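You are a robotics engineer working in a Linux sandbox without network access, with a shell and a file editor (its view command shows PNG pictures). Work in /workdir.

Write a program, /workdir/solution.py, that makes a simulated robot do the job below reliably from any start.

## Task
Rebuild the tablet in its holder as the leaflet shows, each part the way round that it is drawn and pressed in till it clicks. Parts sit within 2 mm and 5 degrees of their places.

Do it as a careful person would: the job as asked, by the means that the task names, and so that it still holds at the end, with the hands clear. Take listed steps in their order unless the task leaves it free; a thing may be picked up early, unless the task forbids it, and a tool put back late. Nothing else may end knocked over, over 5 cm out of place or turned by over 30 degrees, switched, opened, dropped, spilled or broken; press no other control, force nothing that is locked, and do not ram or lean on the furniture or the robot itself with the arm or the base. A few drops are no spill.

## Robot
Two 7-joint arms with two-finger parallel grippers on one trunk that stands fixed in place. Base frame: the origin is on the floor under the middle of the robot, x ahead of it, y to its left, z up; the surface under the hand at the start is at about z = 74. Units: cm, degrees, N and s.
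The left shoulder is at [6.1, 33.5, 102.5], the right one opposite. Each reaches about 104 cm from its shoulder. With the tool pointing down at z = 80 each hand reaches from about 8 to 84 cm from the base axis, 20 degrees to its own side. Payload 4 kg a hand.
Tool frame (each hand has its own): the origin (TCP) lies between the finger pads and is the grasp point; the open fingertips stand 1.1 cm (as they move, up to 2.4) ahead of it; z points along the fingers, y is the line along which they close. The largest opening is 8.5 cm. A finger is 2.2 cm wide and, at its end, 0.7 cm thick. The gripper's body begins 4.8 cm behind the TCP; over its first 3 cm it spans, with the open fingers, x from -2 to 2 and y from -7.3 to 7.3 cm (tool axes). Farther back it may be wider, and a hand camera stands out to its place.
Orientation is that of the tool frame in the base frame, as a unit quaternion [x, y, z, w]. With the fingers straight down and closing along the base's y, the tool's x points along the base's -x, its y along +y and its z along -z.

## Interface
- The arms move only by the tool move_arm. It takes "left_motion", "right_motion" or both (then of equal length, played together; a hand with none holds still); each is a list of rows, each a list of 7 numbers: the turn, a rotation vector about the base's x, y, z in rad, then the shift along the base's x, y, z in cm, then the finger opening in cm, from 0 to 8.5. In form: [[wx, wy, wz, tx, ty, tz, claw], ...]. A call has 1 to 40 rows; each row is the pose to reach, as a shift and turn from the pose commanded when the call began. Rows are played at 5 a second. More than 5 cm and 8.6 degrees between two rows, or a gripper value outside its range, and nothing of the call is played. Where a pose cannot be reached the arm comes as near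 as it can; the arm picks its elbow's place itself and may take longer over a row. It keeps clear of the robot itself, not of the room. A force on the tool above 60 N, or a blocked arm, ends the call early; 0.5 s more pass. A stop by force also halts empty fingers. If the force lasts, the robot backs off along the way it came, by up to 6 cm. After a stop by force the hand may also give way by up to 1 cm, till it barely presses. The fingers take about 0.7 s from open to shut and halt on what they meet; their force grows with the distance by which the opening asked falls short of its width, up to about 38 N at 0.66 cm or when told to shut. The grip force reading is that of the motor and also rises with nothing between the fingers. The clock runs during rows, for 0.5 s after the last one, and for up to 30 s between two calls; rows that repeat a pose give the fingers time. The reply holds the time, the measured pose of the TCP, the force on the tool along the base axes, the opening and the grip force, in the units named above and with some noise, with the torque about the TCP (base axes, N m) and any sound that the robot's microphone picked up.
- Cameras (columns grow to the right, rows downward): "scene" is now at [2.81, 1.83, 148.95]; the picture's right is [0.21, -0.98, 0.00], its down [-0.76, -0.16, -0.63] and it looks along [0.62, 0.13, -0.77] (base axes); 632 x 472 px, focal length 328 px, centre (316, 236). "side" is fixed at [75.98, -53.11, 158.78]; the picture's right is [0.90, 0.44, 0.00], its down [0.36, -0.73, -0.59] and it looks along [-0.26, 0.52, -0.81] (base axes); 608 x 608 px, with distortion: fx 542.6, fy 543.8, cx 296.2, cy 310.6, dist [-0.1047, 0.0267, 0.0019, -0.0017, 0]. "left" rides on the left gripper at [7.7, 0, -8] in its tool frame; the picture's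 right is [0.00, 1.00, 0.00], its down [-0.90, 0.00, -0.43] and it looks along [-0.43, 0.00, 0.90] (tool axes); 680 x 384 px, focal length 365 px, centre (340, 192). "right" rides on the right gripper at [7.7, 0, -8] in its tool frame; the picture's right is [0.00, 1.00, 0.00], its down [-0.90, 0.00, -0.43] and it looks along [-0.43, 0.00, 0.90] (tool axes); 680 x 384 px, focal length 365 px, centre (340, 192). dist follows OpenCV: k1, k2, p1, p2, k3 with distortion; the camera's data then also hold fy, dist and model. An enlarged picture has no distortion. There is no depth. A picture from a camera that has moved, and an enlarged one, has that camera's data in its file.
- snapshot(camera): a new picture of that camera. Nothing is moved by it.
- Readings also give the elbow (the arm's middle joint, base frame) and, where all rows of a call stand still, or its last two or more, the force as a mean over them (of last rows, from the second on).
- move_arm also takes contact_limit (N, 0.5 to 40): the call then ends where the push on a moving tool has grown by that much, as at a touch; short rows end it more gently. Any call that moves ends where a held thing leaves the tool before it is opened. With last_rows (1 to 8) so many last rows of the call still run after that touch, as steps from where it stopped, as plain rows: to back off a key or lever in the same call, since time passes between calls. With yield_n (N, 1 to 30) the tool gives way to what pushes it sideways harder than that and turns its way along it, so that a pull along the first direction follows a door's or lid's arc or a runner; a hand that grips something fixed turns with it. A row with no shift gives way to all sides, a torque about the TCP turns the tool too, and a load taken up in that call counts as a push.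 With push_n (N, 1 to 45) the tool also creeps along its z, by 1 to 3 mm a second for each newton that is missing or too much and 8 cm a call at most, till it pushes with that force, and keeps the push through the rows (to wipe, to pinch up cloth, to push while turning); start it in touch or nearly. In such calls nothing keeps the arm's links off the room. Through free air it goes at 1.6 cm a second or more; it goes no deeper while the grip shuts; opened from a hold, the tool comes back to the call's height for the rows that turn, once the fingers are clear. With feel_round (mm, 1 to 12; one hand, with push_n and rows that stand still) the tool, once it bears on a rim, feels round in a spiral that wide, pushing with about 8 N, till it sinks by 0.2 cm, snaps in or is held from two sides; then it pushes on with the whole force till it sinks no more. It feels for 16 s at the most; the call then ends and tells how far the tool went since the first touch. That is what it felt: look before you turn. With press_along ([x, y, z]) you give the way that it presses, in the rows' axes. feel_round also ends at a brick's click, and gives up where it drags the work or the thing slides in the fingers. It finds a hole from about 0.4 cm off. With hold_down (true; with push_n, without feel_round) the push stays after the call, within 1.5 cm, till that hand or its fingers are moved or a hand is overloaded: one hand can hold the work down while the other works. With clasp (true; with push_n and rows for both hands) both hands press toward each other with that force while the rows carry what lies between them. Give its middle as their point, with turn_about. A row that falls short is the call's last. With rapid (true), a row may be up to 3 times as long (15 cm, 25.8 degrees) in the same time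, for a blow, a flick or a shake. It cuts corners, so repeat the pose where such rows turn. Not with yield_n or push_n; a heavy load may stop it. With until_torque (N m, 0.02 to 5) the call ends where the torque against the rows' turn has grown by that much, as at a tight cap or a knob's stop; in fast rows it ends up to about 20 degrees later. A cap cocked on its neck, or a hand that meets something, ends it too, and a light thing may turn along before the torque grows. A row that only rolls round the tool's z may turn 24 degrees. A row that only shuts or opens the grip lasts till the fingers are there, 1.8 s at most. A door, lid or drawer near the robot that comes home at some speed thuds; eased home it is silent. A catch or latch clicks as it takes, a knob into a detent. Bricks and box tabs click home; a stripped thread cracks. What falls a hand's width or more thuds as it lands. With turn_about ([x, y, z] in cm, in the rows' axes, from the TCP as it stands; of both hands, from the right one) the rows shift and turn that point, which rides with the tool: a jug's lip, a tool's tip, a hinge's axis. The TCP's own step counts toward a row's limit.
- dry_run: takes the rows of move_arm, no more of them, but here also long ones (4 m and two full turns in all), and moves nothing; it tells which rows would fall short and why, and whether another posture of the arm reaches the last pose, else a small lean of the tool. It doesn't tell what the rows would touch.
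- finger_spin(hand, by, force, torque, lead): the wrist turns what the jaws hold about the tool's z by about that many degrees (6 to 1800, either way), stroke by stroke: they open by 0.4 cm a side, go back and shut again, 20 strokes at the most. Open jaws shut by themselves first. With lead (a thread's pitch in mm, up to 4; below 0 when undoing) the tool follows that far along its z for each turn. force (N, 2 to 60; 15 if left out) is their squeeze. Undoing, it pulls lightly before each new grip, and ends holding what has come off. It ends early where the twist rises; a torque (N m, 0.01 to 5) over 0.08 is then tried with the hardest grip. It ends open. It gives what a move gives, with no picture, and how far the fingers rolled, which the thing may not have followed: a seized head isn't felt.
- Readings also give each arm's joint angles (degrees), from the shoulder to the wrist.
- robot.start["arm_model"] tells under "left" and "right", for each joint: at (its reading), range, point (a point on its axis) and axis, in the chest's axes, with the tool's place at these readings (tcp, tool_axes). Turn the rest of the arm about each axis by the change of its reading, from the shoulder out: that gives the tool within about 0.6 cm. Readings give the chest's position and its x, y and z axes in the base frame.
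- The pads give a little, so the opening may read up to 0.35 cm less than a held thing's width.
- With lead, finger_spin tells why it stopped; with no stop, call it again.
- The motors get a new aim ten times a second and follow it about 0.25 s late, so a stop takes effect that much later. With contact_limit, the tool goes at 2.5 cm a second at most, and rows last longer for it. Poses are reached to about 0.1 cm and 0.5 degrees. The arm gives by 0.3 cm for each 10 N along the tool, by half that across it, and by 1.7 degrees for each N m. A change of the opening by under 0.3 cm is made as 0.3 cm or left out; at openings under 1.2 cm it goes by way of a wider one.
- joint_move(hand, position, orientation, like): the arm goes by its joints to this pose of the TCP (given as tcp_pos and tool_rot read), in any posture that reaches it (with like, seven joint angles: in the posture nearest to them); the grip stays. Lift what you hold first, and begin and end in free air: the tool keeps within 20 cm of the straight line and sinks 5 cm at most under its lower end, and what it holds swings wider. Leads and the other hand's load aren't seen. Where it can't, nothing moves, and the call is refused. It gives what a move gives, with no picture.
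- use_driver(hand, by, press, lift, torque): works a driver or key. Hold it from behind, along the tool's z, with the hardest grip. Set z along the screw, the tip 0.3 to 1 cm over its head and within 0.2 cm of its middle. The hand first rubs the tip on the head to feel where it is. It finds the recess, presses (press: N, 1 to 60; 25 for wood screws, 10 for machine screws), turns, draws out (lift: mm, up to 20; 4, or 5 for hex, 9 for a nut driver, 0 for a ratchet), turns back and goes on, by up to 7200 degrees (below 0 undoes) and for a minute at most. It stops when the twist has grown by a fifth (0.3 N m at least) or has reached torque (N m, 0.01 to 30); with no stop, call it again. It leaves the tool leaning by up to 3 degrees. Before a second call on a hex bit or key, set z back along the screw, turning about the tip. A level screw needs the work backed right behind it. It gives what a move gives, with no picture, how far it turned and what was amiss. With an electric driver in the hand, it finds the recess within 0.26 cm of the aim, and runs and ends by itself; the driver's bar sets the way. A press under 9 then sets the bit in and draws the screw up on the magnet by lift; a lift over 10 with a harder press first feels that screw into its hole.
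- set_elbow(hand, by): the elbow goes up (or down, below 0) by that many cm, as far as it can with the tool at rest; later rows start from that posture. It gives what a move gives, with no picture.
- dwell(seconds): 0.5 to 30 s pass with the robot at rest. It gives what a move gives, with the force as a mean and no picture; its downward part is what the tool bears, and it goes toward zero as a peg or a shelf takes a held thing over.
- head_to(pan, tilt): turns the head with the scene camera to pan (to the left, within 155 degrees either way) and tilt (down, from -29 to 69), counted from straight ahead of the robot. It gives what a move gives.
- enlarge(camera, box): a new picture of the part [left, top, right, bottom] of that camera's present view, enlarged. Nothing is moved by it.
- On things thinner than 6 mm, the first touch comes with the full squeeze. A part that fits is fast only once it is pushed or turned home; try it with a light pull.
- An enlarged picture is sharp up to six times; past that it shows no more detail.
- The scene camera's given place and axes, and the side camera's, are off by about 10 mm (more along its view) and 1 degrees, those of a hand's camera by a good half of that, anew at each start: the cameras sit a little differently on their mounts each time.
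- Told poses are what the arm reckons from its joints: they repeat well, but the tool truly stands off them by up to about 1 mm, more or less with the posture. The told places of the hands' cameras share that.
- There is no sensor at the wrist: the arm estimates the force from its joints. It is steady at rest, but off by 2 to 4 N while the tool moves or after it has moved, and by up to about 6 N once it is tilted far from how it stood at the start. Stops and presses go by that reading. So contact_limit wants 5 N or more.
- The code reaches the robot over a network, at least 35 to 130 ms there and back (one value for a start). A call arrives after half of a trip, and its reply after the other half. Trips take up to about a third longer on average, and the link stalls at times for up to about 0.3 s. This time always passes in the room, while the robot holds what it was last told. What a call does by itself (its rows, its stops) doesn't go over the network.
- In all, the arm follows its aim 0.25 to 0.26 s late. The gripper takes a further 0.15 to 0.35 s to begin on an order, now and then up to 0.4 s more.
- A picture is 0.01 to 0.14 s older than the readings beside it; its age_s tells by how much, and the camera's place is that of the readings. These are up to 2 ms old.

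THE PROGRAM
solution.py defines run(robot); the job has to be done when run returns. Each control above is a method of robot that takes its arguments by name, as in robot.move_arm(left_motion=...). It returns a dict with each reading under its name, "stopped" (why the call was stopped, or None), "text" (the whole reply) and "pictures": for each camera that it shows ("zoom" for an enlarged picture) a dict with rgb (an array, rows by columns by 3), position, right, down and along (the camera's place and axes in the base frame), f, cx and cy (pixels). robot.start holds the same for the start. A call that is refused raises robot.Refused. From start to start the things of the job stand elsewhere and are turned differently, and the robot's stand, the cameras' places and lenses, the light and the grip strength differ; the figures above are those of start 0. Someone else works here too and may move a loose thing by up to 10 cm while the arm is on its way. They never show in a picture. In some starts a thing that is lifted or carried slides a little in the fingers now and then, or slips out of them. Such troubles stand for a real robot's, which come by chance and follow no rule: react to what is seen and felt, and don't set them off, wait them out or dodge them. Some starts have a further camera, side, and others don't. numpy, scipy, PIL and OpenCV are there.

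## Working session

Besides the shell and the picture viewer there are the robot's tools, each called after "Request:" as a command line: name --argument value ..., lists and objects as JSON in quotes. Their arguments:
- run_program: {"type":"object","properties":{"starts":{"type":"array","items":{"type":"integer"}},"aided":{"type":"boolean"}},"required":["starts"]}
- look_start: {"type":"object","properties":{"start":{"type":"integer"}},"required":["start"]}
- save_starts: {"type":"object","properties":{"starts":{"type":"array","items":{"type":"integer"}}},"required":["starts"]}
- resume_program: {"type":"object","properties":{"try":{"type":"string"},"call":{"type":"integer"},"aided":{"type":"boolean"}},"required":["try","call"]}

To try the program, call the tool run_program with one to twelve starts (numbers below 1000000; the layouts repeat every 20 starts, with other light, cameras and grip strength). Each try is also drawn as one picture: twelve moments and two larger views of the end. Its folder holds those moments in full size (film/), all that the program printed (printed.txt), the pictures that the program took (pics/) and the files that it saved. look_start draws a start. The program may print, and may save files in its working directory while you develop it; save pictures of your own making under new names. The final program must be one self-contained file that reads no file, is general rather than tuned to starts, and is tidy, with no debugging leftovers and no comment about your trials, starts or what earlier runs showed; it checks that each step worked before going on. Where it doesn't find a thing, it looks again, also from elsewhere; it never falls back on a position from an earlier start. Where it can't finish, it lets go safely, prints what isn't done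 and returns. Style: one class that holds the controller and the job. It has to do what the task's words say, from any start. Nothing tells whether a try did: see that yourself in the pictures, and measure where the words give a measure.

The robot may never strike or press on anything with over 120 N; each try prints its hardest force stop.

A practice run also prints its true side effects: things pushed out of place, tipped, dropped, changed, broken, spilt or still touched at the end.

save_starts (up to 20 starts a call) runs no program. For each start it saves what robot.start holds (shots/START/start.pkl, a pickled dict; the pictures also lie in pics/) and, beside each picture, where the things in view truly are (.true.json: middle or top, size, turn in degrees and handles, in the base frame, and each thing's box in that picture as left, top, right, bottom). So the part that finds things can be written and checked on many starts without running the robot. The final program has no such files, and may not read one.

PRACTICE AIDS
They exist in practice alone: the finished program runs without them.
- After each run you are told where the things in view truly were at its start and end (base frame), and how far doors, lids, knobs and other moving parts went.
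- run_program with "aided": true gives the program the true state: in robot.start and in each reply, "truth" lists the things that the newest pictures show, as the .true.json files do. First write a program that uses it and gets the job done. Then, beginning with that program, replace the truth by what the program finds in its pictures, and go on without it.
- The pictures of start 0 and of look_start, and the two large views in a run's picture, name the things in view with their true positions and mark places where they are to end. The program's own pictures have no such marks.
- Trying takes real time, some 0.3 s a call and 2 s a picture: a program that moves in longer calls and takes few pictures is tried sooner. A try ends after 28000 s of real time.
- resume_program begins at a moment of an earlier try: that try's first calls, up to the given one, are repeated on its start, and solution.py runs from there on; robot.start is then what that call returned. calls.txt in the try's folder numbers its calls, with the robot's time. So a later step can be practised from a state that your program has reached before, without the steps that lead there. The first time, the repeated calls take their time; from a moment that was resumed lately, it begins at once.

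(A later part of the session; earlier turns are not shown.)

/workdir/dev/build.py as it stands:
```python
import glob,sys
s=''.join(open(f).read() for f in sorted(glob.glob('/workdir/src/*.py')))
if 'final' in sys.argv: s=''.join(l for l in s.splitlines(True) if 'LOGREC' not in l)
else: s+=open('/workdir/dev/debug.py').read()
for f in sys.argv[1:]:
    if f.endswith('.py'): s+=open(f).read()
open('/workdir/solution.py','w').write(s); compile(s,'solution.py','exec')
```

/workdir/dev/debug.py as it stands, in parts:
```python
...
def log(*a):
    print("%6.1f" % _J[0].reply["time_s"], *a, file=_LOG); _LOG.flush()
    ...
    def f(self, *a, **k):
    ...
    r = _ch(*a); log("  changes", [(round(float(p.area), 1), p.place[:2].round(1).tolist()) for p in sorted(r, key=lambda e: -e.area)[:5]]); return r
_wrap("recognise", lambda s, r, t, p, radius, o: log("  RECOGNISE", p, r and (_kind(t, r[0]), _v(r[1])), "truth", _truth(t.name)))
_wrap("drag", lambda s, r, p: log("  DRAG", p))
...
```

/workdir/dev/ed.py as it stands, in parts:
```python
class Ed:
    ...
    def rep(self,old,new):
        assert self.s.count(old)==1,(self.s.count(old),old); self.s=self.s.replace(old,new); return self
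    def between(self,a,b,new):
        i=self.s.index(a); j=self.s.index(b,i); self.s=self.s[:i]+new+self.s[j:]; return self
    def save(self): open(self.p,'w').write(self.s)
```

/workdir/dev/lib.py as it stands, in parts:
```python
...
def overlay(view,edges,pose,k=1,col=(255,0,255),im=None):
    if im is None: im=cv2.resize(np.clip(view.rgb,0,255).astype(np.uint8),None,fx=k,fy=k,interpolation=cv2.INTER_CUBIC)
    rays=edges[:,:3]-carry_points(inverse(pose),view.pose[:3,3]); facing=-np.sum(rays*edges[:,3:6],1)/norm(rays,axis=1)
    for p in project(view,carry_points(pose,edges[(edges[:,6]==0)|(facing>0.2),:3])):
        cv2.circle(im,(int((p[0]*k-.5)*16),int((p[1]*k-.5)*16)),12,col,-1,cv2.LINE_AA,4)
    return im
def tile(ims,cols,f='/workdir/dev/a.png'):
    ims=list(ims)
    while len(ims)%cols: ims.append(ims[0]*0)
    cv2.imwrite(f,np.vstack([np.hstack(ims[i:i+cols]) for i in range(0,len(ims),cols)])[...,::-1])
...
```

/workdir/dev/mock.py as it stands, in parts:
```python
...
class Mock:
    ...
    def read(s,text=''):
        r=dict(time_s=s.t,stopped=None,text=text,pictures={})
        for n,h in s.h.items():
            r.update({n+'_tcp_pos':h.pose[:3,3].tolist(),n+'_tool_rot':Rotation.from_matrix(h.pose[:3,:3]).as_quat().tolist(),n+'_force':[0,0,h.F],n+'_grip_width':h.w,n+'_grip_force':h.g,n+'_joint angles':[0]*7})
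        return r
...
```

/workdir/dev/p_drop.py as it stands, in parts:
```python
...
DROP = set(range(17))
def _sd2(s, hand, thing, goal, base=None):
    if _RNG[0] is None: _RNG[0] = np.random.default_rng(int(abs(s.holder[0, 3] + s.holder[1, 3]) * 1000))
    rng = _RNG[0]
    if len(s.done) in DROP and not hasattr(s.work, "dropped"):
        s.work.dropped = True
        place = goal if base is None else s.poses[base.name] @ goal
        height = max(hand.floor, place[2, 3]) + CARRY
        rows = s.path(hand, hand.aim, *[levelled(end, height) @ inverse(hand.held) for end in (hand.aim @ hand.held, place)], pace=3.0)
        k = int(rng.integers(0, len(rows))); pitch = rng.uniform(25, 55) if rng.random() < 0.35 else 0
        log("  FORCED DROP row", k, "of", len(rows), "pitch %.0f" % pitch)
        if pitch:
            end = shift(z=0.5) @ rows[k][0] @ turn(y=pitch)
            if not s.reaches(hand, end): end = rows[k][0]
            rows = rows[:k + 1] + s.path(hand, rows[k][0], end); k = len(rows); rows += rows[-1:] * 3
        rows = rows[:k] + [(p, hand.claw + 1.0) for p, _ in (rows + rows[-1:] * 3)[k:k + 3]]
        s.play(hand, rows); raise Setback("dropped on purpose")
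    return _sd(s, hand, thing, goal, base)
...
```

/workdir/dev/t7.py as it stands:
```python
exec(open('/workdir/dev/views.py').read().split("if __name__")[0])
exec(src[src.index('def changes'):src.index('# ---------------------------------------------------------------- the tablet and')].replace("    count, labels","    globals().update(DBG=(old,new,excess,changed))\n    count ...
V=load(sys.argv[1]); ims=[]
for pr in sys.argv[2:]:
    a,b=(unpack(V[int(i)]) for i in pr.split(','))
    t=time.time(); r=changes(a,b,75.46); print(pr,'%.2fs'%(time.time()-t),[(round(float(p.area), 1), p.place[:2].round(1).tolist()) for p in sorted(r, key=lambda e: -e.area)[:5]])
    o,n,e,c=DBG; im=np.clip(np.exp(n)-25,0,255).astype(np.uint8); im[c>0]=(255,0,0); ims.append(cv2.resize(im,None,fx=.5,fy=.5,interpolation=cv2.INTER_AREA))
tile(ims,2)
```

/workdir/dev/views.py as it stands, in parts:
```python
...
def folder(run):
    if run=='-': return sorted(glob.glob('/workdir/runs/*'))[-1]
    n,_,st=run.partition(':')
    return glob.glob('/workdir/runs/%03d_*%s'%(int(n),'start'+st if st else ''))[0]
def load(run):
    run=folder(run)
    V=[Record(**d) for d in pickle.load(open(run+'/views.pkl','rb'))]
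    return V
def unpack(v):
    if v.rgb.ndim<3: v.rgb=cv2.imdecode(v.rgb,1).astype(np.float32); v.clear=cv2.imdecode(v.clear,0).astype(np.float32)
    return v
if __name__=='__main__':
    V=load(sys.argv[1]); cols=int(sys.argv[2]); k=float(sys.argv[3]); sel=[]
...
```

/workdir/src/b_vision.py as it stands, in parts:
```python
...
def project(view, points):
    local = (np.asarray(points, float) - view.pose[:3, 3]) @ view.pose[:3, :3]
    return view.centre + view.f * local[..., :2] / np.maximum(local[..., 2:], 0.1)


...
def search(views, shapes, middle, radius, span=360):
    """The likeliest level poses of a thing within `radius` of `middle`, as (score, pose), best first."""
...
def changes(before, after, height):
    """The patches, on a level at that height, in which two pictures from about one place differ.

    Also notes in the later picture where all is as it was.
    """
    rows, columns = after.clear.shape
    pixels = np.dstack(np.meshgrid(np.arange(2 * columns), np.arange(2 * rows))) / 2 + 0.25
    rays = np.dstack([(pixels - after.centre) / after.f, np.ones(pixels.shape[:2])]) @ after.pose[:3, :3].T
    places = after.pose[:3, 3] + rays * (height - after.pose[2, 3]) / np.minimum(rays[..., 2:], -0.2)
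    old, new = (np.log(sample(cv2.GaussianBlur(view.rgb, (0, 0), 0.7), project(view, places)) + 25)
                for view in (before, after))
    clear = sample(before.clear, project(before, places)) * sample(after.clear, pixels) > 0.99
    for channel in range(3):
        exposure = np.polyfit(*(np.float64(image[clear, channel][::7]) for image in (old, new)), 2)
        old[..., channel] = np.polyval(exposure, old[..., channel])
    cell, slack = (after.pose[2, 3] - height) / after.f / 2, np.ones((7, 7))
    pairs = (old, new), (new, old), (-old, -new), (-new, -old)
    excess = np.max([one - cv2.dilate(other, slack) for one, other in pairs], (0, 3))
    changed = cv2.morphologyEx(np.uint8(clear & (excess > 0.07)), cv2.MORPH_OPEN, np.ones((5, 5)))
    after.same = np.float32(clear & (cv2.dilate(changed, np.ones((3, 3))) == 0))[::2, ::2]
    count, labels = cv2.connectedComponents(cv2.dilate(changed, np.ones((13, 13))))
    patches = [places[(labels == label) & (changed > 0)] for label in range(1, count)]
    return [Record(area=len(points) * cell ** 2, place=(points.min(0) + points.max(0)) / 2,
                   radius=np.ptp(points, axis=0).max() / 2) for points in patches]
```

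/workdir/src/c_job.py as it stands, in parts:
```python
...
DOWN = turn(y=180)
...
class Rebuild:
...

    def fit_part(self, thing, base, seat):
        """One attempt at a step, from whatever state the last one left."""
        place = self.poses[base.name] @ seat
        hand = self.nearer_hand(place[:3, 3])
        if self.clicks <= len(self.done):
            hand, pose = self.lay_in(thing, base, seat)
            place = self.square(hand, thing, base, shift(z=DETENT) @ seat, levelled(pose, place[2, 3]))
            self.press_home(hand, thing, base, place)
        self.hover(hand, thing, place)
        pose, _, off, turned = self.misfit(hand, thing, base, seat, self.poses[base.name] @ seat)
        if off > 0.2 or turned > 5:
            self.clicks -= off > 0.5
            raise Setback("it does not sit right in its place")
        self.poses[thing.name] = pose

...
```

```bash
cd /workdir && python3 - <<'E'
exec(open('dev/ed.py').read())
e=Ed('src/b_vision.py')
e.rep("cv2.GaussianBlur(view.rgb, (0, 0), 0.7), project(view, places)","cv2.GaussianBlur(view.rgb, (0, 0), 1.2), project(view, places)")
e.between("    cell, slack = ","    changed = ","""    cell = (after.pose[2, 3] - height) / after.f / 2
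    flicker = 0.25 * cv2.morphologyEx(old, cv2.MORPH_GRADIENT, np.ones((9, 9))).max(2)  # of thin lines and edges
    excess = abs(new - old).max(2) - flicker
""")
e.rep("excess > 0.07","excess > 0.06")
e.save()
E
python3 dev/t7.py 29:10 100,102 100,108 100,138 100,116;  python3 dev/t7.py 28:0 44,53 44,60 44,79
python3 dev/build.py dev/p_drop.py
```

```text
100,102 0.59s [(0.4, [56.9, 1.5]), (0.3, [65.4, 1.4]), (0.3, [66.3, 18.6]), (0.1, [61.7, 1.7])]
100,108 0.43s [(0.4, [66.3, 18.5]), (0.1, [62.8, 1.8])]
100,138 0.41s [(0.4, [53.6, 20.7]), (0.3, [53.8, 8.9]), (0.3, [66.5, 21.1]), (0.1, [66.4, 3.4])]
100,116 0.44s []
44,53 0.59s [(7.8, [60.2, -21.8]), (5.1, [44.8, 7.5]), (2.2, [49.4, -41.5]), (0.8, [44.8, -41.3]), (0.2, [66.5, 21.0])]
44,60 0.44s [(5.2, [45.0, 2.2]), (5.1, [59.8, -22.4]), (0.9, [21.4, -55.0]), (0.7, [62.6, 10.4]), (0.4, [62.4, 17.1])]
44,79 0.42s [(6.0, [48.2, 11.3]), (5.1, [59.8, -22.4]), (1.1, [19.6, 47.4]), (0.9, [66.8, 20.7]), (0.9, [65.9, 12.1])]
```

Request:
run_program --starts '[4,11,12,14]' --aided true

```text
start 4: the program ran to its end; ended at 1839 s after 1245 calls; force stops 0; side effects: none; picture: runs/030_start4/film.png
truly, at the start (base frame, cm): main board middle [67.8, 30.0, 75.7], turned -75.0 degrees; large camera middle [50.1, -20.5, 75.8], turned -62.0 degrees; small camera middle [51.1, -33.0, 75.8], turned -62.0 degrees; card reader middle [58.8, -34.9, 75.7], turned 34.0 degrees; vibration motor middle [43.4, -31.1, 75.7], turned -57.0 degrees; headphone socket middle [45.3, -23.4, 75.8], turned -56.0 degrees; charging board middle [46.3, -35.8, 75.7], turned -57.0 degrees; antenna module middle [53.0, -25.3, 75.7], turned 31.0 degrees; loudspeaker middle [40.5, -26.3, 75.8], turned -58.0 degrees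; loudspeaker middle [49.2, -40.6, 75.8], turned -56.0 degrees; tablet battery middle [58.2, 32.3, 75.7], turned -74.0 degrees; tablet battery middle [60.7, 23.1, 75.7], turned -73.0 degrees; wide shield middle [55.9, -30.1, 75.7], turned 32.0 degrees; small shield middle [54.0, -37.8, 75.7], turned -62.0 degrees; back cover middle [77.6, -30.0, 77.0], turned -116.0 degrees; camera window middle [48.2, -28.2, 75.7], turned -61.0 degrees
truly, at the end (base frame, cm): main board middle [64.2, -2.2, 76.2], turned -90.0 degrees; large camera middle [64.4, 5.0, 76.3], turned 0.0 degrees; small camera middle [64.5, -9.0, 76.2], turned -90.0 degrees; card reader middle [61.9, 5.0, 76.2], turned -90.0 degrees; vibration motor middle [59.5, 5.0, 76.2], turned -55.0 degrees; headphone socket middle [64.5, -11.4, 76.2], turned -91.0 degrees; charging board middle [61.6, -11.2, 76.2], turned -90.0 degrees; antenna module middle [59.1, -11.0, 76.2], turned -90.0 degrees; loudspeaker middle [56.2, -11.0, 76.3], turned -89.0 degrees; loudspeaker middle [56.2, 5.0, 76.3], turned -90.0 degrees; tablet battery middle [58.5, -6.1, 76.2], turned -90.0 degrees; tablet battery middle [58.5, 0.1, 76.2], turned -90.0 degrees; wide shield middle [64.2, 0.4, 76.3], turned -90.0 degrees; small shield middle [64.2, -3.6, 76.3], turned -90.0 degrees; back cover middle [60.0, -3.0, 76.6], turned -90.0 degrees; camera window middle [64.5, 5.0, 77.0], turned -90.0 degrees
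main board: dropped on purpose
wide shield: dropped on purpose
small shield: dropped on purpose
large camera: dropped on purpose
large camera: there is no room for the fingers
large camera: it had to be turned over
small camera: dropped on purpose
small camera: there is no room for the fingers
vibration motor: dropped on purpose
vibration motor: there is no room for the fingers
vibration motor: there is no room for the fingers
vibration motor: it had to be drawn clear
card reader: dropped on purpose
card reader: it had to be turned over
antenna: dropped on purpose
charging board: dropped on purpose
headphone socket: dropped on purpose
loudspeaker: dropped on purpose
loudspeaker: the right arm stopped: out of reach
battery: dropped on purpose
battery: there is no room for the fingers
battery: dropped on purpose
white plate: dropped on purpose
camera window: dropped on purpose
The tablet is rebuilt.

start 11: the program ran to its end; ended at 3531 s after 2479 calls; force stops 0; side effects: none; picture: runs/030_start11/film.png
truly, at the start (base frame, cm): main board middle [64.4, 24.6, 75.7], turned -105.0 degrees; large camera middle [67.7, -22.2, 75.8], turned -93.0 degrees; small camera middle [62.0, -33.4, 75.8], turned -94.0 degrees; card reader middle [67.5, -39.0, 75.7], turned 3.0 degrees; vibration motor middle [56.4, -27.7, 75.7], turned -89.0 degrees; headphone socket middle [62.1, -22.2, 75.8], turned -88.0 degrees; charging board middle [56.4, -33.3, 75.7], turned -89.0 degrees; antenna module middle [67.6, -27.8, 75.7], turned -1.0 degrees; loudspeaker middle [56.5, -22.1, 75.8], turned -90.0 degrees; loudspeaker middle [56.3, -38.9, 75.8], turned -87.0 degrees; tablet battery middle [57.4, 31.5, 75.7], turned -104.0 degrees; tablet battery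 middle [54.9, 22.3, 75.7], turned -104.0 degrees; wide shield middle [67.6, -33.4, 75.7], turned 0.0 degrees; small shield middle [61.9, -39.0, 75.7], turned -94.0 degrees; back cover middle [81.3, -29.4, 77.0], turned -100.0 degrees; camera window middle [62.0, -27.8, 75.7], turned -93.0 degrees
truly, at the end (base frame, cm): main board middle [64.2, -2.2, 76.2], turned -90.0 degrees; large camera middle [74.1, -7.3, 74.3], turned 178.0 degrees; small camera middle [62.4, -18.8, 74.9], turned -166.0 degrees; card reader middle [61.9, 5.0, 76.2], turned -91.0 degrees; vibration motor middle [56.6, -14.2, 75.1], turned -8.0 degrees; headphone socket middle [65.5, -20.7, 75.2], turned 168.0 degrees; charging board middle [61.6, -11.2, 76.2], turned -88.0 degrees; antenna module middle [65.8, -25.6, 74.8], turned -15.0 degrees; loudspeaker middle [55.7, -18.8, 74.9], turned -90.0 degrees; loudspeaker middle [56.2, 5.0, 76.3], turned -90.0 degrees; tablet battery middle [58.5, -6.1, 76.2], turned -90.0 degrees; tablet battery middle [58.5, 0.1, 76.2], turned -90.0 degrees; wide shield middle [64.2, 0.4, 76.3], turned -90.0 degrees; small shield middle [48.4, 1.1, 74.2], turned 113.0 degrees; back cover middle [60.0, -3.0, 76.6], turned -90.0 degrees; camera window middle [62.3, -25.4, 75.3], turned -20.0 degrees
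as seen
vibration motor: it had to be drawn clear
vibration motor: there is no room for the fingers
vibration motor: there is no room for the fingers
vibration motor: it had to be drawn clear
vibration motor: there is no room for the fingers
vibration motor: there is no room for the fingers
GAVE UP vibration motor
card reader: dropped on purpose
card reader: there is no room for the fingers
antenna: dropped on purpose
antenna: there is no room for the fingers
antenna: there is no room for the fingers
antenna: it had to be drawn clear
antenna: there is no room for the fingers
antenna: there is no room for the fingers
antenna: it had to be drawn clear
antenna: there is no room for the fingers
antenna: there is no room for the fingers
GAVE UP antenna
charging board: dropped on purpose
headphone socket: dropped on purpose
headphone socket: it does not lie flat where it was seen
headphone socket: it does not go into its place
headphone socket: there is no room for the fingers
headphone socket: it had to be drawn clear
headphone socket: it does not go into its place
headphone socket: it does not lie flat where it was seen
headphone socket: it does not go into its place
headphone socket: it does not lie flat where it was seen
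GAVE UP headphone socket
loudspeaker: dropped on purpose
loudspeaker: dropped on purpose
loudspeaker: it does not go into its place
loudspeaker: it does not lie flat where it was seen
loudspeaker: it does not click in
loudspeaker: it does not go into its place
loudspeaker: it does not lie flat where it was seen
loudspeaker: it does not go into its place
loudspeaker: it had to be drawn clear
loudspeaker: the grip missed it
GAVE UP loudspeaker
battery: dropped on purpose
battery: the left arm stopped: stopped in row 9 (left hand): the held thing left the tool; the commanded pose is now the measured one
battery: dropped on purpose
battery: the grip missed it
white plate: dropped on purpose
camera window: it does not lie flat where it was seen
camera window: there is no room for the fingers
camera window: there is no room for the fingers
camera window: it had to be drawn clear
camera window: the right arm stopped: stopped in row 2 (right hand): the held thing left the tool; the commanded pose is now the measured one
camera window: it does not lie flat where it was seen
camera window: it had to be drawn clear
camera window: it had to be turned over
camera window: it does not lie flat where it was seen
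GAVE UP camera window
The tablet is rebuilt.

start 12: the program ran to its end; ended at 3431 s after 2142 calls; force stops 1, the hardest at 60 N; side effects: none; picture: runs/030_start12/film.png
truly, at the start (base frame, cm): main board middle [74.3, 28.1, 75.7], turned -87.0 degrees; large camera middle [57.4, -20.4, 75.8], turned -100.0 degrees; small camera middle [50.5, -30.8, 75.8], turned -100.0 degrees; card reader middle [55.3, -37.1, 75.7], turned -4.0 degrees; vibration motor middle [45.6, -24.6, 75.7], turned -96.0 degrees; headphone socket middle [51.9, -19.7, 75.8], turned -95.0 degrees; charging board middle [44.9, -30.1, 75.7], turned -96.0 degrees; antenna module middle [56.7, -26.0, 75.7], turned -8.0 degrees; loudspeaker middle [46.3, -19.0, 75.8], turned -96.0 degrees; loudspeaker middle [44.2, -35.7, 75.8], turned -94.0 degrees; tablet battery middle [65.5, 32.5, 75.7], turned -86.0 degrees; tablet battery middle [66.0, 22.9, 75.7], turned -86.0 degrees; wide shield middle [56.0, -31.5, 75.7], turned -7.0 degrees; small shield middle [49.8, -36.4, 75.7], turned -100.0 degrees; back cover middle [73.9, -28.3, 77.0], turned -114.0 degrees; camera window middle [51.2, -25.3, 75.7], turned -100.0 degrees
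truly, at the end (base frame, cm): main board middle [64.2, 2.8, 76.2], turned -90.0 degrees; large camera middle [64.4, 10.0, 76.3], turned -90.0 degrees; small camera middle [65.6, -5.6, 76.4], turned -178.0 degrees; card reader middle [61.9, 10.0, 76.2], turned -90.0 degrees; vibration motor middle [39.7, -1.4, 74.2], turned 156.0 degrees; headphone socket middle [64.5, -6.4, 76.2], turned -89.0 degrees; charging board middle [46.7, -25.3, 74.8], turned -91.0 degrees; antenna module middle [56.6, -25.2, 75.0], turned -10.0 degrees; loudspeaker middle [42.6, -2.2, 74.3], turned -111.0 degrees; loudspeaker middle [51.2, 1.6, 74.3], turned 0.0 degrees; tablet battery middle [58.5, -1.1, 76.2], turned -90.0 degrees; tablet battery middle [58.5, 5.1, 76.2], turned -90.0 degrees; wide shield middle [48.1, 6.2, 74.2], turned 25.0 degrees; small shield middle [64.2, 1.4, 76.3], turned -90.0 degrees; back cover middle [60.0, 2.0, 76.6], turned -89.0 degrees; camera window middle [64.3, 10.0, 77.0], turned 90.0 degrees
pped: out of reach
vibration motor: the right arm stopped: stopped in row 4 (right hand): the held thing left the tool; the commanded pose is now the measured one
vibration motor: it had to be drawn clear
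vibration motor: the left arm stopped: stopped in row 11 (left hand): the held thing left the tool; the commanded pose is now the measured one
vibration motor: it does not lie where it should
GAVE UP vibration motor
card reader: dropped on purpose
card reader: there is no room for the fingers
antenna: it does not lie where it should
antenna: the grip missed it
antenna: there is no room for the fingers
antenna: it had to be drawn clear
antenna: the grip missed it
antenna: there is no room for the fingers
antenna: it had to be drawn clear
antenna: there is no room for the fingers
antenna: there is no room for the fingers
GAVE UP antenna
charging board: dropped on purpose
charging board: there is no room for the fingers
charging board: there is no room for the fingers
charging board: it had to be drawn clear
charging board: there is no room for the fingers
charging board: there is no room for the fingers
charging board: it had to be drawn clear
charging board: there is no room for the fingers
charging board: there is no room for the fingers
GAVE UP charging board
headphone socket: dropped on purpose
loudspeaker: dropped on purpose
loudspeaker: it does not lie flat where it was seen
loudspeaker: it does not lie flat where it was seen
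loudspeaker: it had to be drawn clear
loudspeaker: it does not lie flat where it was seen
loudspeaker: it does not lie flat where it was seen
loudspeaker: it had to be drawn clear
loudspeaker: it does not lie flat where it was seen
loudspeaker: it does not lie flat where it was seen
GAVE UP loudspeaker
loudspeaker: dropped on purpose
loudspeaker: the left arm stopped: out of reach
loudspeaker: the left arm stopped: out of reach
loudspeaker: it had to be drawn clear
loudspeaker: the left arm stopped: out of reach
loudspeaker: the left arm stopped: out of reach
loudspeaker: it had to be drawn clear
loudspeaker: the left arm stopped: out of reach
loudspeaker: the left arm stopped: out of reach
GAVE UP loudspeaker
battery: dropped on purpose
battery: dropped on purpose
white plate: dropped on purpose
camera window: dropped on purpose
camera window: the left arm stopped: out of reach
camera window: the left arm stopped: out of reach
camera window: it had to be drawn clear
camera window: it had to be turned over
The tablet is rebuilt.

start 14: the program ran to its end; ended at 5350 s after 3468 calls; force stops 3, the hardest at 60 N; side effects: none; picture: runs/030_start14/film.png
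truly, at the start (base frame, cm): main board middle [63.0, 27.6, 75.7], turned -84.0 degrees; large camera middle [65.4, -27.2, 75.8], turned -119.0 degrees; small camera middle [55.4, -34.8, 75.8], turned -119.0 degrees; card reader middle [58.0, -42.3, 75.7], turned -23.0 degrees; vibration motor middle [52.9, -27.3, 75.7], turned -114.0 degrees; headphone socket middle [60.4, -24.8, 75.8], turned -113.0 degrees; charging board middle [50.4, -32.4, 75.7], turned -114.0 degrees; antenna module middle [62.9, -32.3, 75.7], turned -26.0 degrees; loudspeaker middle [55.3, -22.3, 75.8], turned -115.0 degrees; loudspeaker middle [48.0, -37.4, 75.8], turned -113.0 degrees; tablet battery middle [53.9, 31.4, 75.7], turned -82.0 degrees; tablet battery middle [55.0, 21.9, 75.7], turned -82.0 degrees; wide shield middle [60.5, -37.3, 75.7], turned -25.0 degrees; small shield middle [53.0, -39.9, 75.7], turned -119.0 degrees; back cover middle [80.2, -29.2, 77.0], turned -99.0 degrees; camera window middle [57.9, -29.8, 75.7], turned -118.0 degrees
truly, at the end (base frame, cm): main board middle [64.4, -0.1, 76.4], turned -87.0 degrees; large camera middle [63.5, 6.2, 76.5], turned -180.0 degrees; card reader middle [61.9, 5.1, 76.2], turned 90.0 degrees; vibration motor middle [59.5, 5.1, 76.2], turned -106.0 degrees; headphone socket middle [64.5, -11.3, 76.2], turned -90.0 degrees; charging board middle [61.6, -11.1, 76.2], turned -90.0 degrees; antenna module middle [59.1, -10.9, 76.2], turned 90.0 degrees; loudspeaker middle [56.2, 5.1, 76.3], turned -89.0 degrees; loudspeaker middle [56.2, -10.9, 76.3], turned -89.0 degrees; tablet battery middle [58.5, -6.0, 76.2], turned -90.0 degrees; tablet battery middle [58.6, 0.1, 76.2], turned -90.0 degrees; wide shield middle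 [62.9, -14.7, 75.2], turned -90.0 degrees; small shield middle [63.2, -4.0, 76.5], turned -90.0 degrees; back cover middle [60.1, -2.9, 76.7], turned -89.0 degrees; camera window middle [64.3, 5.2, 77.2], turned 0.0 degrees; stand plate middle [48.7, 21.2, 74.8], turned -92.0 degrees
t does not click in
small shield: it does not click in
small shield: it does not click in
small shield: it does not click in
small shield: it does not click in
GAVE UP small shield
large camera: dropped on purpose
large camera: it does not click in
large camera: it does not click in
large camera: it does not click in
large camera: it does not click in
large camera: it does not click in
large camera: it does not click in
large camera: it does not click in
large camera: it does not click in
GAVE UP large camera
small camera: dropped on purpose
small camera: it had to be turned over
small camera: it does not lie flat where it was seen
small camera: there is no room for the fingers
small camera: it had to be drawn clear
small camera: the right arm stopped: out of reach
vibration motor: dropped on purpose
vibration motor: it lies so that it cannot be made out
vibration motor: there is no room for the fingers
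vibration motor: it had to be drawn clear
card reader: dropped on purpose
card reader: it does not lie flat where it was seen
card reader: it had to be turned over
card reader: it does not go into its place
card reader: there is no room for the fingers
card reader: it had to be drawn clear
antenna: dropped on purpose
antenna: there is no room for the fingers
antenna: there is no room for the fingers
antenna: it had to be drawn clear
antenna: there is no room for the fingers
antenna: there is no room for the fingers
antenna: it had to be drawn clear
charging board: dropped on purpose
headphone socket: dropped on purpose
headphone socket: it had to be turned over
loudspeaker: dropped on purpose
loudspeaker: dropped on purpose
loudspeaker: it does not lie flat where it was seen
battery: dropped on purpose
battery: dropped on purpose
back cover: it does not click in
back cover: it does not click in
back cover: it does not click in
back cover: it does not click in
back cover: it does not click in
back cover: it does not click in
back cover: it does not click in
back cover: it does not click in
back cover: it does not click in
GAVE UP back cover
white plate: dropped on purpose
white plate: the grip missed it
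white plate: the grip missed it
white plate: it had to be drawn clear
white plate: the grip missed it
white plate: the grip missed it
white plate: it had to be drawn clear
white plate: the grip missed it
white plate: the grip missed it
GAVE UP white plate
camera window: dropped on purpose
camera window: there is no room for the fingers
The tablet is rebuilt.
```

```bash
cd /workdir
cat > dev/drops.py <<'E'
# usage: drops.py RUN:START [STEP]  -> digest of recoveries
import sys,re,glob
n,st=sys.argv[1].split(':'); L=open(glob.glob('/workdir/runs/%03d_start%s/log.txt'%(int(n),st))[0]).read().split('\n')
out=[];cur=None
short={'there is no room for the fingers':'ROOM','it had to be drawn clear':'drag','it had to be turned over':'flip','it does not lie flat where it was seen':'FLAT','the grip missed it':'MISS','it does not lie where it should':'WHERE','it does not go into its place':'STUCK','it does not click in':'CLICK','it lies so that it cannot be made out':'unknown-drag','dropped on purpose':''}
for l in L:
    w=l.split()
    if ' STEP ' in l: cur=['%s %s @%d:'%(w[2],' '.join(w[3:-2]),float(w[0]))]; out.append(cur); first=True
    elif cur is None: continue
    elif 'FORCED DROP' in l: cur.append('(p%s)'%w[-1])
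    elif 'RECOGNISE' in l:
        m=re.search(r"'(UP|DOWN|EDGE)'",l)
        if first: cur.append(re.sub(r'[\[\]() ]|\.0\b','',l.split('truth')[1])); first=False
        cur.append(m[1].lower() if m else '-')
    elif '!! fit_part' in l:
        t=l.split('fit_part ')[1]; cur.append(short.get(t,'SLIP' if 'left the tool' in t or 'slipped' in t else 'REACH' if 'reach' in t else 'FORCE' if 'force' in t else t[:30]))
    elif 'GAVE UP' in l: cur.append('**GAVE UP**')
for c in out: print(' '.join(c))
E
for s in 4 11 12 14; do echo "== $s"; python3 dev/drops.py 30:$s | cut -c1-230; done
```

```text
== 4
0 main board @121: (p25)  68.1,29,75.7,-75,0 up
1 wide shield @209: (p43)  63.1,-8.8,76.4,-48,0 up
2 small shield @288: (p0)  58.5,-22.4,74.2,-75,0 up
3 large camera @365: (p0)  53.7,-16.8,74.3,-34,180 down ROOM down flip up
4 small camera @564: (p0)  54.7,-26.7,74.9,-68,0 up ROOM up
5 vibration motor @687: (p0)  50.1,-16,74.2,-55,0 up ROOM up ROOM up drag up
6 card reader @838: (p32)  60.1,-22.5,74.2,-119,180 down flip up
7 antenna @1015: (p37)  61.4,-21,74.2,13,0 up
8 charging board @1095: (p0)  49.4,-30.9,74.8,-64,0 up
9 headphone socket @1172: (p0)  49,-20.9,74.9,-66,0 up
10 loudspeaker @1244: (p0)  40.5,-26.2,75.8,-58,0,56.2,5,76.4,-93,0 up
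11 loudspeaker @1317: (p55) REACH 41.9,-25.4,75.6,-58,31,56.2,5,76.3,-90,0 up
12 battery @1391: (p0)  58.2,32.3,75.7,-74,0,60.2,17.2,74.8,-78,0 up ROOM up
13 battery @1518: (p0)  58.3,22.7,75.7,-78,0,58.5,0.1,76.2,-90,0 up
14 back cover @1591:
15 white plate @1682: (p0)   up
16 camera window @1759: (p0)  59,-7.2,77.4,-83,0 up
== 11
0 main board @125: (p55)  63.5,12.1,75.7,-101,9 up
1 wide shield @220: (p0)  64.7,-5.7,76.5,-77,5 up
2 small shield @299: (p0)  62.4,-29.4,75.5,-93,44 up FLAT up FLAT up drag up ROOM up ROOM up drag up WHERE up WHERE **GAVE UP**
3 large camera @534: (p27)  74.1,-7.3,74.3,178,0 up MISS up ROOM up drag up ROOM up ROOM up drag up ROOM up ROOM **GAVE UP**
4 small camera @785: (p0)  62.4,-18.8,74.9,-166,0 up FLAT up STUCK up SLIP up CLICK up STUCK up drag up FLAT up STUCK **GAVE UP**
5 vibration motor @1195: (p0)  56.6,-14.2,75.1,-8,90 - - - - unknown-drag - - edge FLAT edge drag up ROOM up ROOM up drag up ROOM up ROOM **GAVE UP**
6 card reader @1436: (p53)  61.6,-0.6,76.3,-65,7 up ROOM up
7 antenna @1569: (p0)  66.6,-25.3,75,-23,90 edge ROOM edge ROOM edge drag edge ROOM edge ROOM edge drag up ROOM up ROOM **GAVE UP**
8 charging board @1831: (p48)  55.5,-26.7,75.7,-58,0 up
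9 headphone socket @1908: (p28)  65.5,-20.6,75.2,168,90 up FLAT up STUCK up ROOM up drag up STUCK up FLAT up STUCK up FLAT **GAVE UP**
10 loudspeaker @2234: (p0)  55.7,-20.8,75.8,-90,0,56.5,-6.7,76.3,-86,0 up
11 loudspeaker @2308: (p0)  55.8,-18.7,74.9,-90,0,56.2,5,76.3,-90,0 up STUCK up FLAT up CLICK up STUCK up FLAT up STUCK up drag up MISS **GAVE UP**
12 battery @2732: (p0)  57.4,31.5,75.7,-104,0,58.4,9.3,75.5,-90,28 up SLIP up
13 battery @2854: (p0)  58.1,11.8,74.7,-96,6,58.5,0.1,76.2,-90,0 up MISS up
14 back cover @2992:
15 white plate @3094: (p0)   up
16 camera window @3175: FLAT 61.2,-25.1,75.3,-101,34 up ROOM up ROOM up drag up (p54) SLIP down FLAT down drag down flip down FLAT **GAVE UP**
== 12
0 main board @121: (p0)  64,3.2,76.4,-90,0 up
1 wide shield @225: (p50)  62.9,-11.3,74.5,-29,170 down MISS up ROOM down drag up MISS down SLIP down drag down SLIP down flip **GAVE UP**
2 small shield @592: (p43)  62.8,0.5,76.5,-106,10 up
3 large camera @694: (p0)  60.1,-12.3,74.3,-91,0 up
4 small camera @773: (p25)  65.9,-5.8,76.4,138,148 down FLAT down ROOM down drag down ROOM down FLAT down drag down ROOM down ROOM **GAVE UP**
5 vibration motor @1002: (p0)  50.9,-12.6,74.2,148,180 down ROOM down ROOM down drag down REACH down SLIP edge drag - down SLIP up WHERE **GAVE UP**
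6 card reader @1303: (p48)  55.3,-24.2,74.8,-13,0 up ROOM up
7 antenna @1444: WHERE 56.9,-25.9,75,-8,90 - edge MISS edge ROOM edge drag edge MISS edge ROOM edge drag edge ROOM edge ROOM **GAVE UP**
8 charging board @1752: (p31)  47,-26.3,74.8,-90,0 up ROOM up ROOM up drag up ROOM up ROOM up drag up ROOM up ROOM **GAVE UP**
9 headphone socket @1998: (p0)  57.1,-14.2,74.3,-17,0 up
10 loudspeaker @2076: (p0)  46.2,-18.4,75.8,-98,0,49.9,1.3,75.1,7,90 edge FLAT edge FLAT edge drag edge FLAT edge FLAT edge drag edge FLAT edge FLAT **GAVE UP**
11 loudspeaker @2333: (p34)  50.7,-14.3,74.6,5,170,49.9,1.3,75.1,7,90 down REACH down REACH down drag down REACH down REACH down drag down REACH down REACH **GAVE UP**
12 battery @2722: (p0)  65.5,32.5,75.7,-86,0,62.2,14.2,75.8,-88,21 up
13 battery @2792: (p49)  60.8,-1.2,76.5,-92,5,58.5,5.1,76.2,-90,0 up
14 back cover @2891:
15 white plate @3026: (p0)   up
16 camera window @3127: (p0)  55.7,-13.4,74.2,-131,180 down REACH down REACH down drag down flip up
== 14
0 main board @122: (p0)  64.2,0.2,76.3,-89,1 up MISS up MISS up drag up MISS up ROOM up drag up MISS up ROOM **GAVE UP**
1 wide shield @432: (p0)  63.5,-14.7,75.2,-92,38 up FLAT up FLAT up drag up MISS up MISS edge drag up ROOM up FLAT **GAVE UP**
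2 small shield @678: (p45)  61.3,-9.7,76.4,-124,0 up CLICK up CLICK up CLICK up CLICK up CLICK up CLICK up CLICK up CLICK **GAVE UP**
3 large camera @1492: (p38)  65.4,-9.8,76.5,-105,7 up CLICK up CLICK up CLICK up CLICK up CLICK up CLICK up CLICK up CLICK **GAVE UP**
4 small camera @2351: (p0)  62.2,-20,74.3,-48,180 - down flip edge FLAT edge ROOM edge drag edge REACH up
5 vibration motor @2677: (p0)  57.7,-4.4,76.6,166,90 - - - unknown-drag up ROOM up drag up
6 card reader @2826: (p49)  62.6,2.4,76.5,-127,161 down FLAT down flip up STUCK up ROOM up drag up
7 antenna @3213: (p55)  63.1,-20.7,74.2,102,0 up ROOM up ROOM up drag up ROOM up ROOM up drag up
8 charging board @3471: (p47)  52.7,-26.7,75.5,-53,28 up
9 headphone socket @3545: (p54)  62.1,-28.5,74.9,131,180 down flip up
10 loudspeaker @3729: (p0)  56,-11.2,76.4,-106,8,47.7,-37.7,75.8,-112,0 up
11 loudspeaker @3802: (p0)  56.2,5,76.3,-89,0,48.5,-34.4,74.9,-112,0 edge FLAT up
12 battery @3938: (p39)  53.9,31.4,75.7,-82,0,59.6,2.7,76.7,-88,4 up
13 battery @4018: (p0)  54.2,29.7,75.7,-81,0,58.5,0.1,76.2,-90,0 up
14 back cover @4094: CLICK 60,-2.9,76.7,-90,0 up CLICK up CLICK up CLICK up CLICK up CLICK up CLICK up CLICK up CLICK **GAVE UP**
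15 white plate @4983: (p0)   up MISS up MISS up drag up MISS up MISS up drag up MISS up MISS **GAVE UP**
16 camera window @5237: (p49)  63.2,-21.9,74.5,-20,18 up ROOM up
```

```bash
cd /workdir && cat > dev/why.py <<'E'
# usage: why.py WORD RUN:START ... [n=K] -> last picture before each failure that contains WORD (first K per step)
exec(open('/workdir/dev/views.py').read().split("if __name__")[0])
import re
word=sys.argv[1]; opt=dict(a.split('=') for a in sys.argv[2:] if '=' in a); ims=[]
for run in [a for a in sys.argv[2:] if '=' not in a]:
    V=load(run); L=open(folder(run)+'/log.txt').read().split('\n'); step=None; cnt={}
    for i,l in enumerate(L):
        if ' STEP ' in l: step=l.split()[2]
        if '!! fit_part' in l and word in l:
            cnt[step]=cnt.get(step,0)+1
            if cnt[step]>int(opt.get('n',1)) or ('s' in opt and step not in opt['s'].split(',')): continue
            t=float(l.split()[0]); v=unpack([v for v in V if v.t<=t+.01][-int(opt.get('back',1))])
            im=v.rgb.astype(np.uint8).copy()
            if hasattr(v,'best'): overlay(v,v.best[0],v.best[1],1,im=im)
            im=cv2.resize(im,None,fx=float(opt.get('k',.5)),fy=float(opt.get('k',.5)),interpolation=cv2.INTER_AREA)
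            cv2.putText(im,'%s #%s %d v%s'%(run,step,t,v.tag.split()[0]),(3,14),0,0.45,(255,255,0),1); ims.append(im)
            m=[x for x in L[:i] if ' measured ' in x][-1]; f=[x for x in L[:i] if 'err [' in x][-1]
            print(run,'#'+step,int(t),re.sub(r'\s+',' ',m.split('measured')[1]),'|',re.sub(r'\s+',' ',f.split(' q ')[0][7:]))
tile(ims[:int(opt.get('max',24))],int(opt.get('cols',4)))
E
python3 dev/why.py "no room" 30:4 30:11 30:12 30:14 | cut -c1-170
```

```text
30:4 #3 417  [ 53.53 -16.75 73.87 2.33 5.57 -125.67] z-floor -2.09 match 0.93 |  ['feel'] r err [0. 0. 0.] F [ 0.7 -0.2 1.3] w 2.24 0.4
30:4 #4 611  [ 54.57 -26.8 74.58 -0. 0. -67.88] z-floor -1.39 match 0.93 |  ['feel'] r err [0. 0. 0.] F [-1.1 -2.2 -1.3] w 1.82 0.1
30:4 #5 737  [ 50.07 -16. 74. 0. -0. -90. ] z-floor -1.97 match 1.00 |  ['feel'] r err [0. 0. 0.] F [ 2.8 -0.1 -0.3] w 2.05 0.2
30:4 #12 1439  [ 60.11 17.11 74.64 -0. 0. -77.6 ] z-floor -1.34 match 0.94 |  ['feel'] l err [0. 0. 0.] F [1.2 0.2 2.3] w 6.24 0.5
30:11 #2 416  [ 61.97 -28.74 75.02 22.68 27.46 -84.96] z-floor -1.05 match 0.55 |  ['feel'] r err [0.06 0.02 0.34] F [0. 1.6 4.3] w 2.76 0.1
30:11 #3 618  [ 64.64 -8.99 75.67 -0. 0. -89.53] z-floor -0.39 match 0.68 |  ['feel'] r err [0.06 0.07 0.59] F [-2.2 1.8 7.9] w 2.16 0.0
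30:11 #5 1327  [ 64.47 -9.08 75.69 -0. 0. -90. ] z-floor -0.38 match 0.63 |  ['feel'] r err [0. 0. 0.] F [0.4 1.6 1.1] w 1.99 0.0
30:11 #6 1492  [ 61.71 -0.56 76.08 0. -0. -65.35] z-floor 0.02 match 0.81 |  ['feel'] r err [0.19 0.09 0.52] F [0.6 2.5 8.6] w 2.23 0.4
30:11 #7 1624  [ 66.69 -25.1 74.85 0.92 4.31 -25.49] z-floor -1.22 match 0.89 |  ['feel'] r err [0. 0. 0.] F [ 1.3 1.8 -0.2] w 3.24 0.1
30:11 #9 2049  [64.63 -8.64 75.42 0. -0. 91.05] z-floor -0.65 match 0.74 |  ['feel'] r err [0. 0. 0.] F [-0.4 0.4 1.6] w 1.99 0.1
30:11 #16 3217  [ 61.24 -25.25 75.14 -25.11 -25.11 -96.93] z-floor -0.93 match 0.99 |  ['feel'] r err [-0.02 0.26 0.29] F [2.2 1.5 6.3] w 2.81 0.6
30:12 #1 316  [ 62.96 -11.3 74. 0. -0. -30.96] z-floor -2.00 match 0.72 |  ['feel'] r err [0. 0. 0.] F [-0.9 -1.1 0.5] w 2.76 0.0
30:12 #4 844  [ 66.08 -5.73 76.18 31.41 -13.49 -126.75] z-floor 0.18 match 0.98 |  ['feel'] r err [0. 0. 0.] F [-1.8 -2.4 1.8] w 1.8 0.1
30:12 #5 1052  [ 51. -12.55 74. 8.37 0.8 -90.36] z-floor -2.00 match 0.97 |  ['feel'] r err [0.02 0.04 0.32] F [-1.9 -1.9 7.3] w 1.99 0.2
30:12 #6 1365  [ 55.21 -24.11 74.59 0. -0. -12.24] z-floor -1.41 match 0.95 |  ['feel'] r err [0. 0. 0.] F [ 0. -0.9 0.5] w 2.33 0.2
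30:12 #7 1534  [ 66.58 8.29 74.92 0. -0. -90.34] z-floor -1.03 match 0.92 |  ['feel'] l err [0. 0. 0.] F [-1.7 1.4 1.9] w 1.2 0.1
30:12 #8 1803  [ 47.08 -26.26 74.56 -0. 0. -89.89] z-floor -1.44 match 0.86 |  ['feel'] r err [0. 0. 0.] F [-1.4 -1.7 0.2] w 2.81 0.1
30:14 #0 315  [ 64. -0.12 75.92 0. 0. -90.06] z-floor 0.01 match 0.89 |  ['feel'] r err [0.1 0. 0.29] F [ 0.1 -0.3 4.2] w 3.43 0.0
30:14 #1 646  [ 62.69 -14.46 74.99 28.97 32.25 -85.69] z-floor -0.92 match 0.75 |  ['feel'] r err [0. 0. 0.] F [1.2 1.3 1.3] w 4.19 0.1
30:14 #4 2528  [ 51.32 -3.33 73.79 0.01 0.73 -63.44] z-floor -2.11 match 0.83 |  ['feel'] r err [0. 0. 0.] F [0.4 0.9 1.1] w 1.19 0.1
30:14 #5 2757  [ 58.03 -5.23 75.89 9.23 -11.54 -90.7 ] z-floor -0.02 match 0.75 |  ['feel'] r err [0. 0.01 0.37] F [ 0.1 -0.5 6.9] w 1.95 0.0
30:14 #6 3122  [ 61.96 4.63 76.08 -0. -0. -88.34] z-floor 0.10 match 0.84 |  ['feel'] l err [ 0.01 -0.01 0.39] F [-2.7 -0.3 7.1] w 3.07 0.8
30:14 #7 3275  [ 62.94 -20.83 73.96 -0.29 -0.08 -78.73] z-floor -1.95 match 0.73 |  ['feel'] r err [0. 0. 0.] F [0.7 0.8 2. ] w 1.75 0.1
30:14 #16 5294  [ 62.98 -21.99 74.23 -18.82 -9.33 -109.22] z-floor -1.68 match 0.71 |  ['feel'] r err [0.01 0.11 0.3 ] F [-0.8 2.7 6.7] w 2.84 0.1
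```

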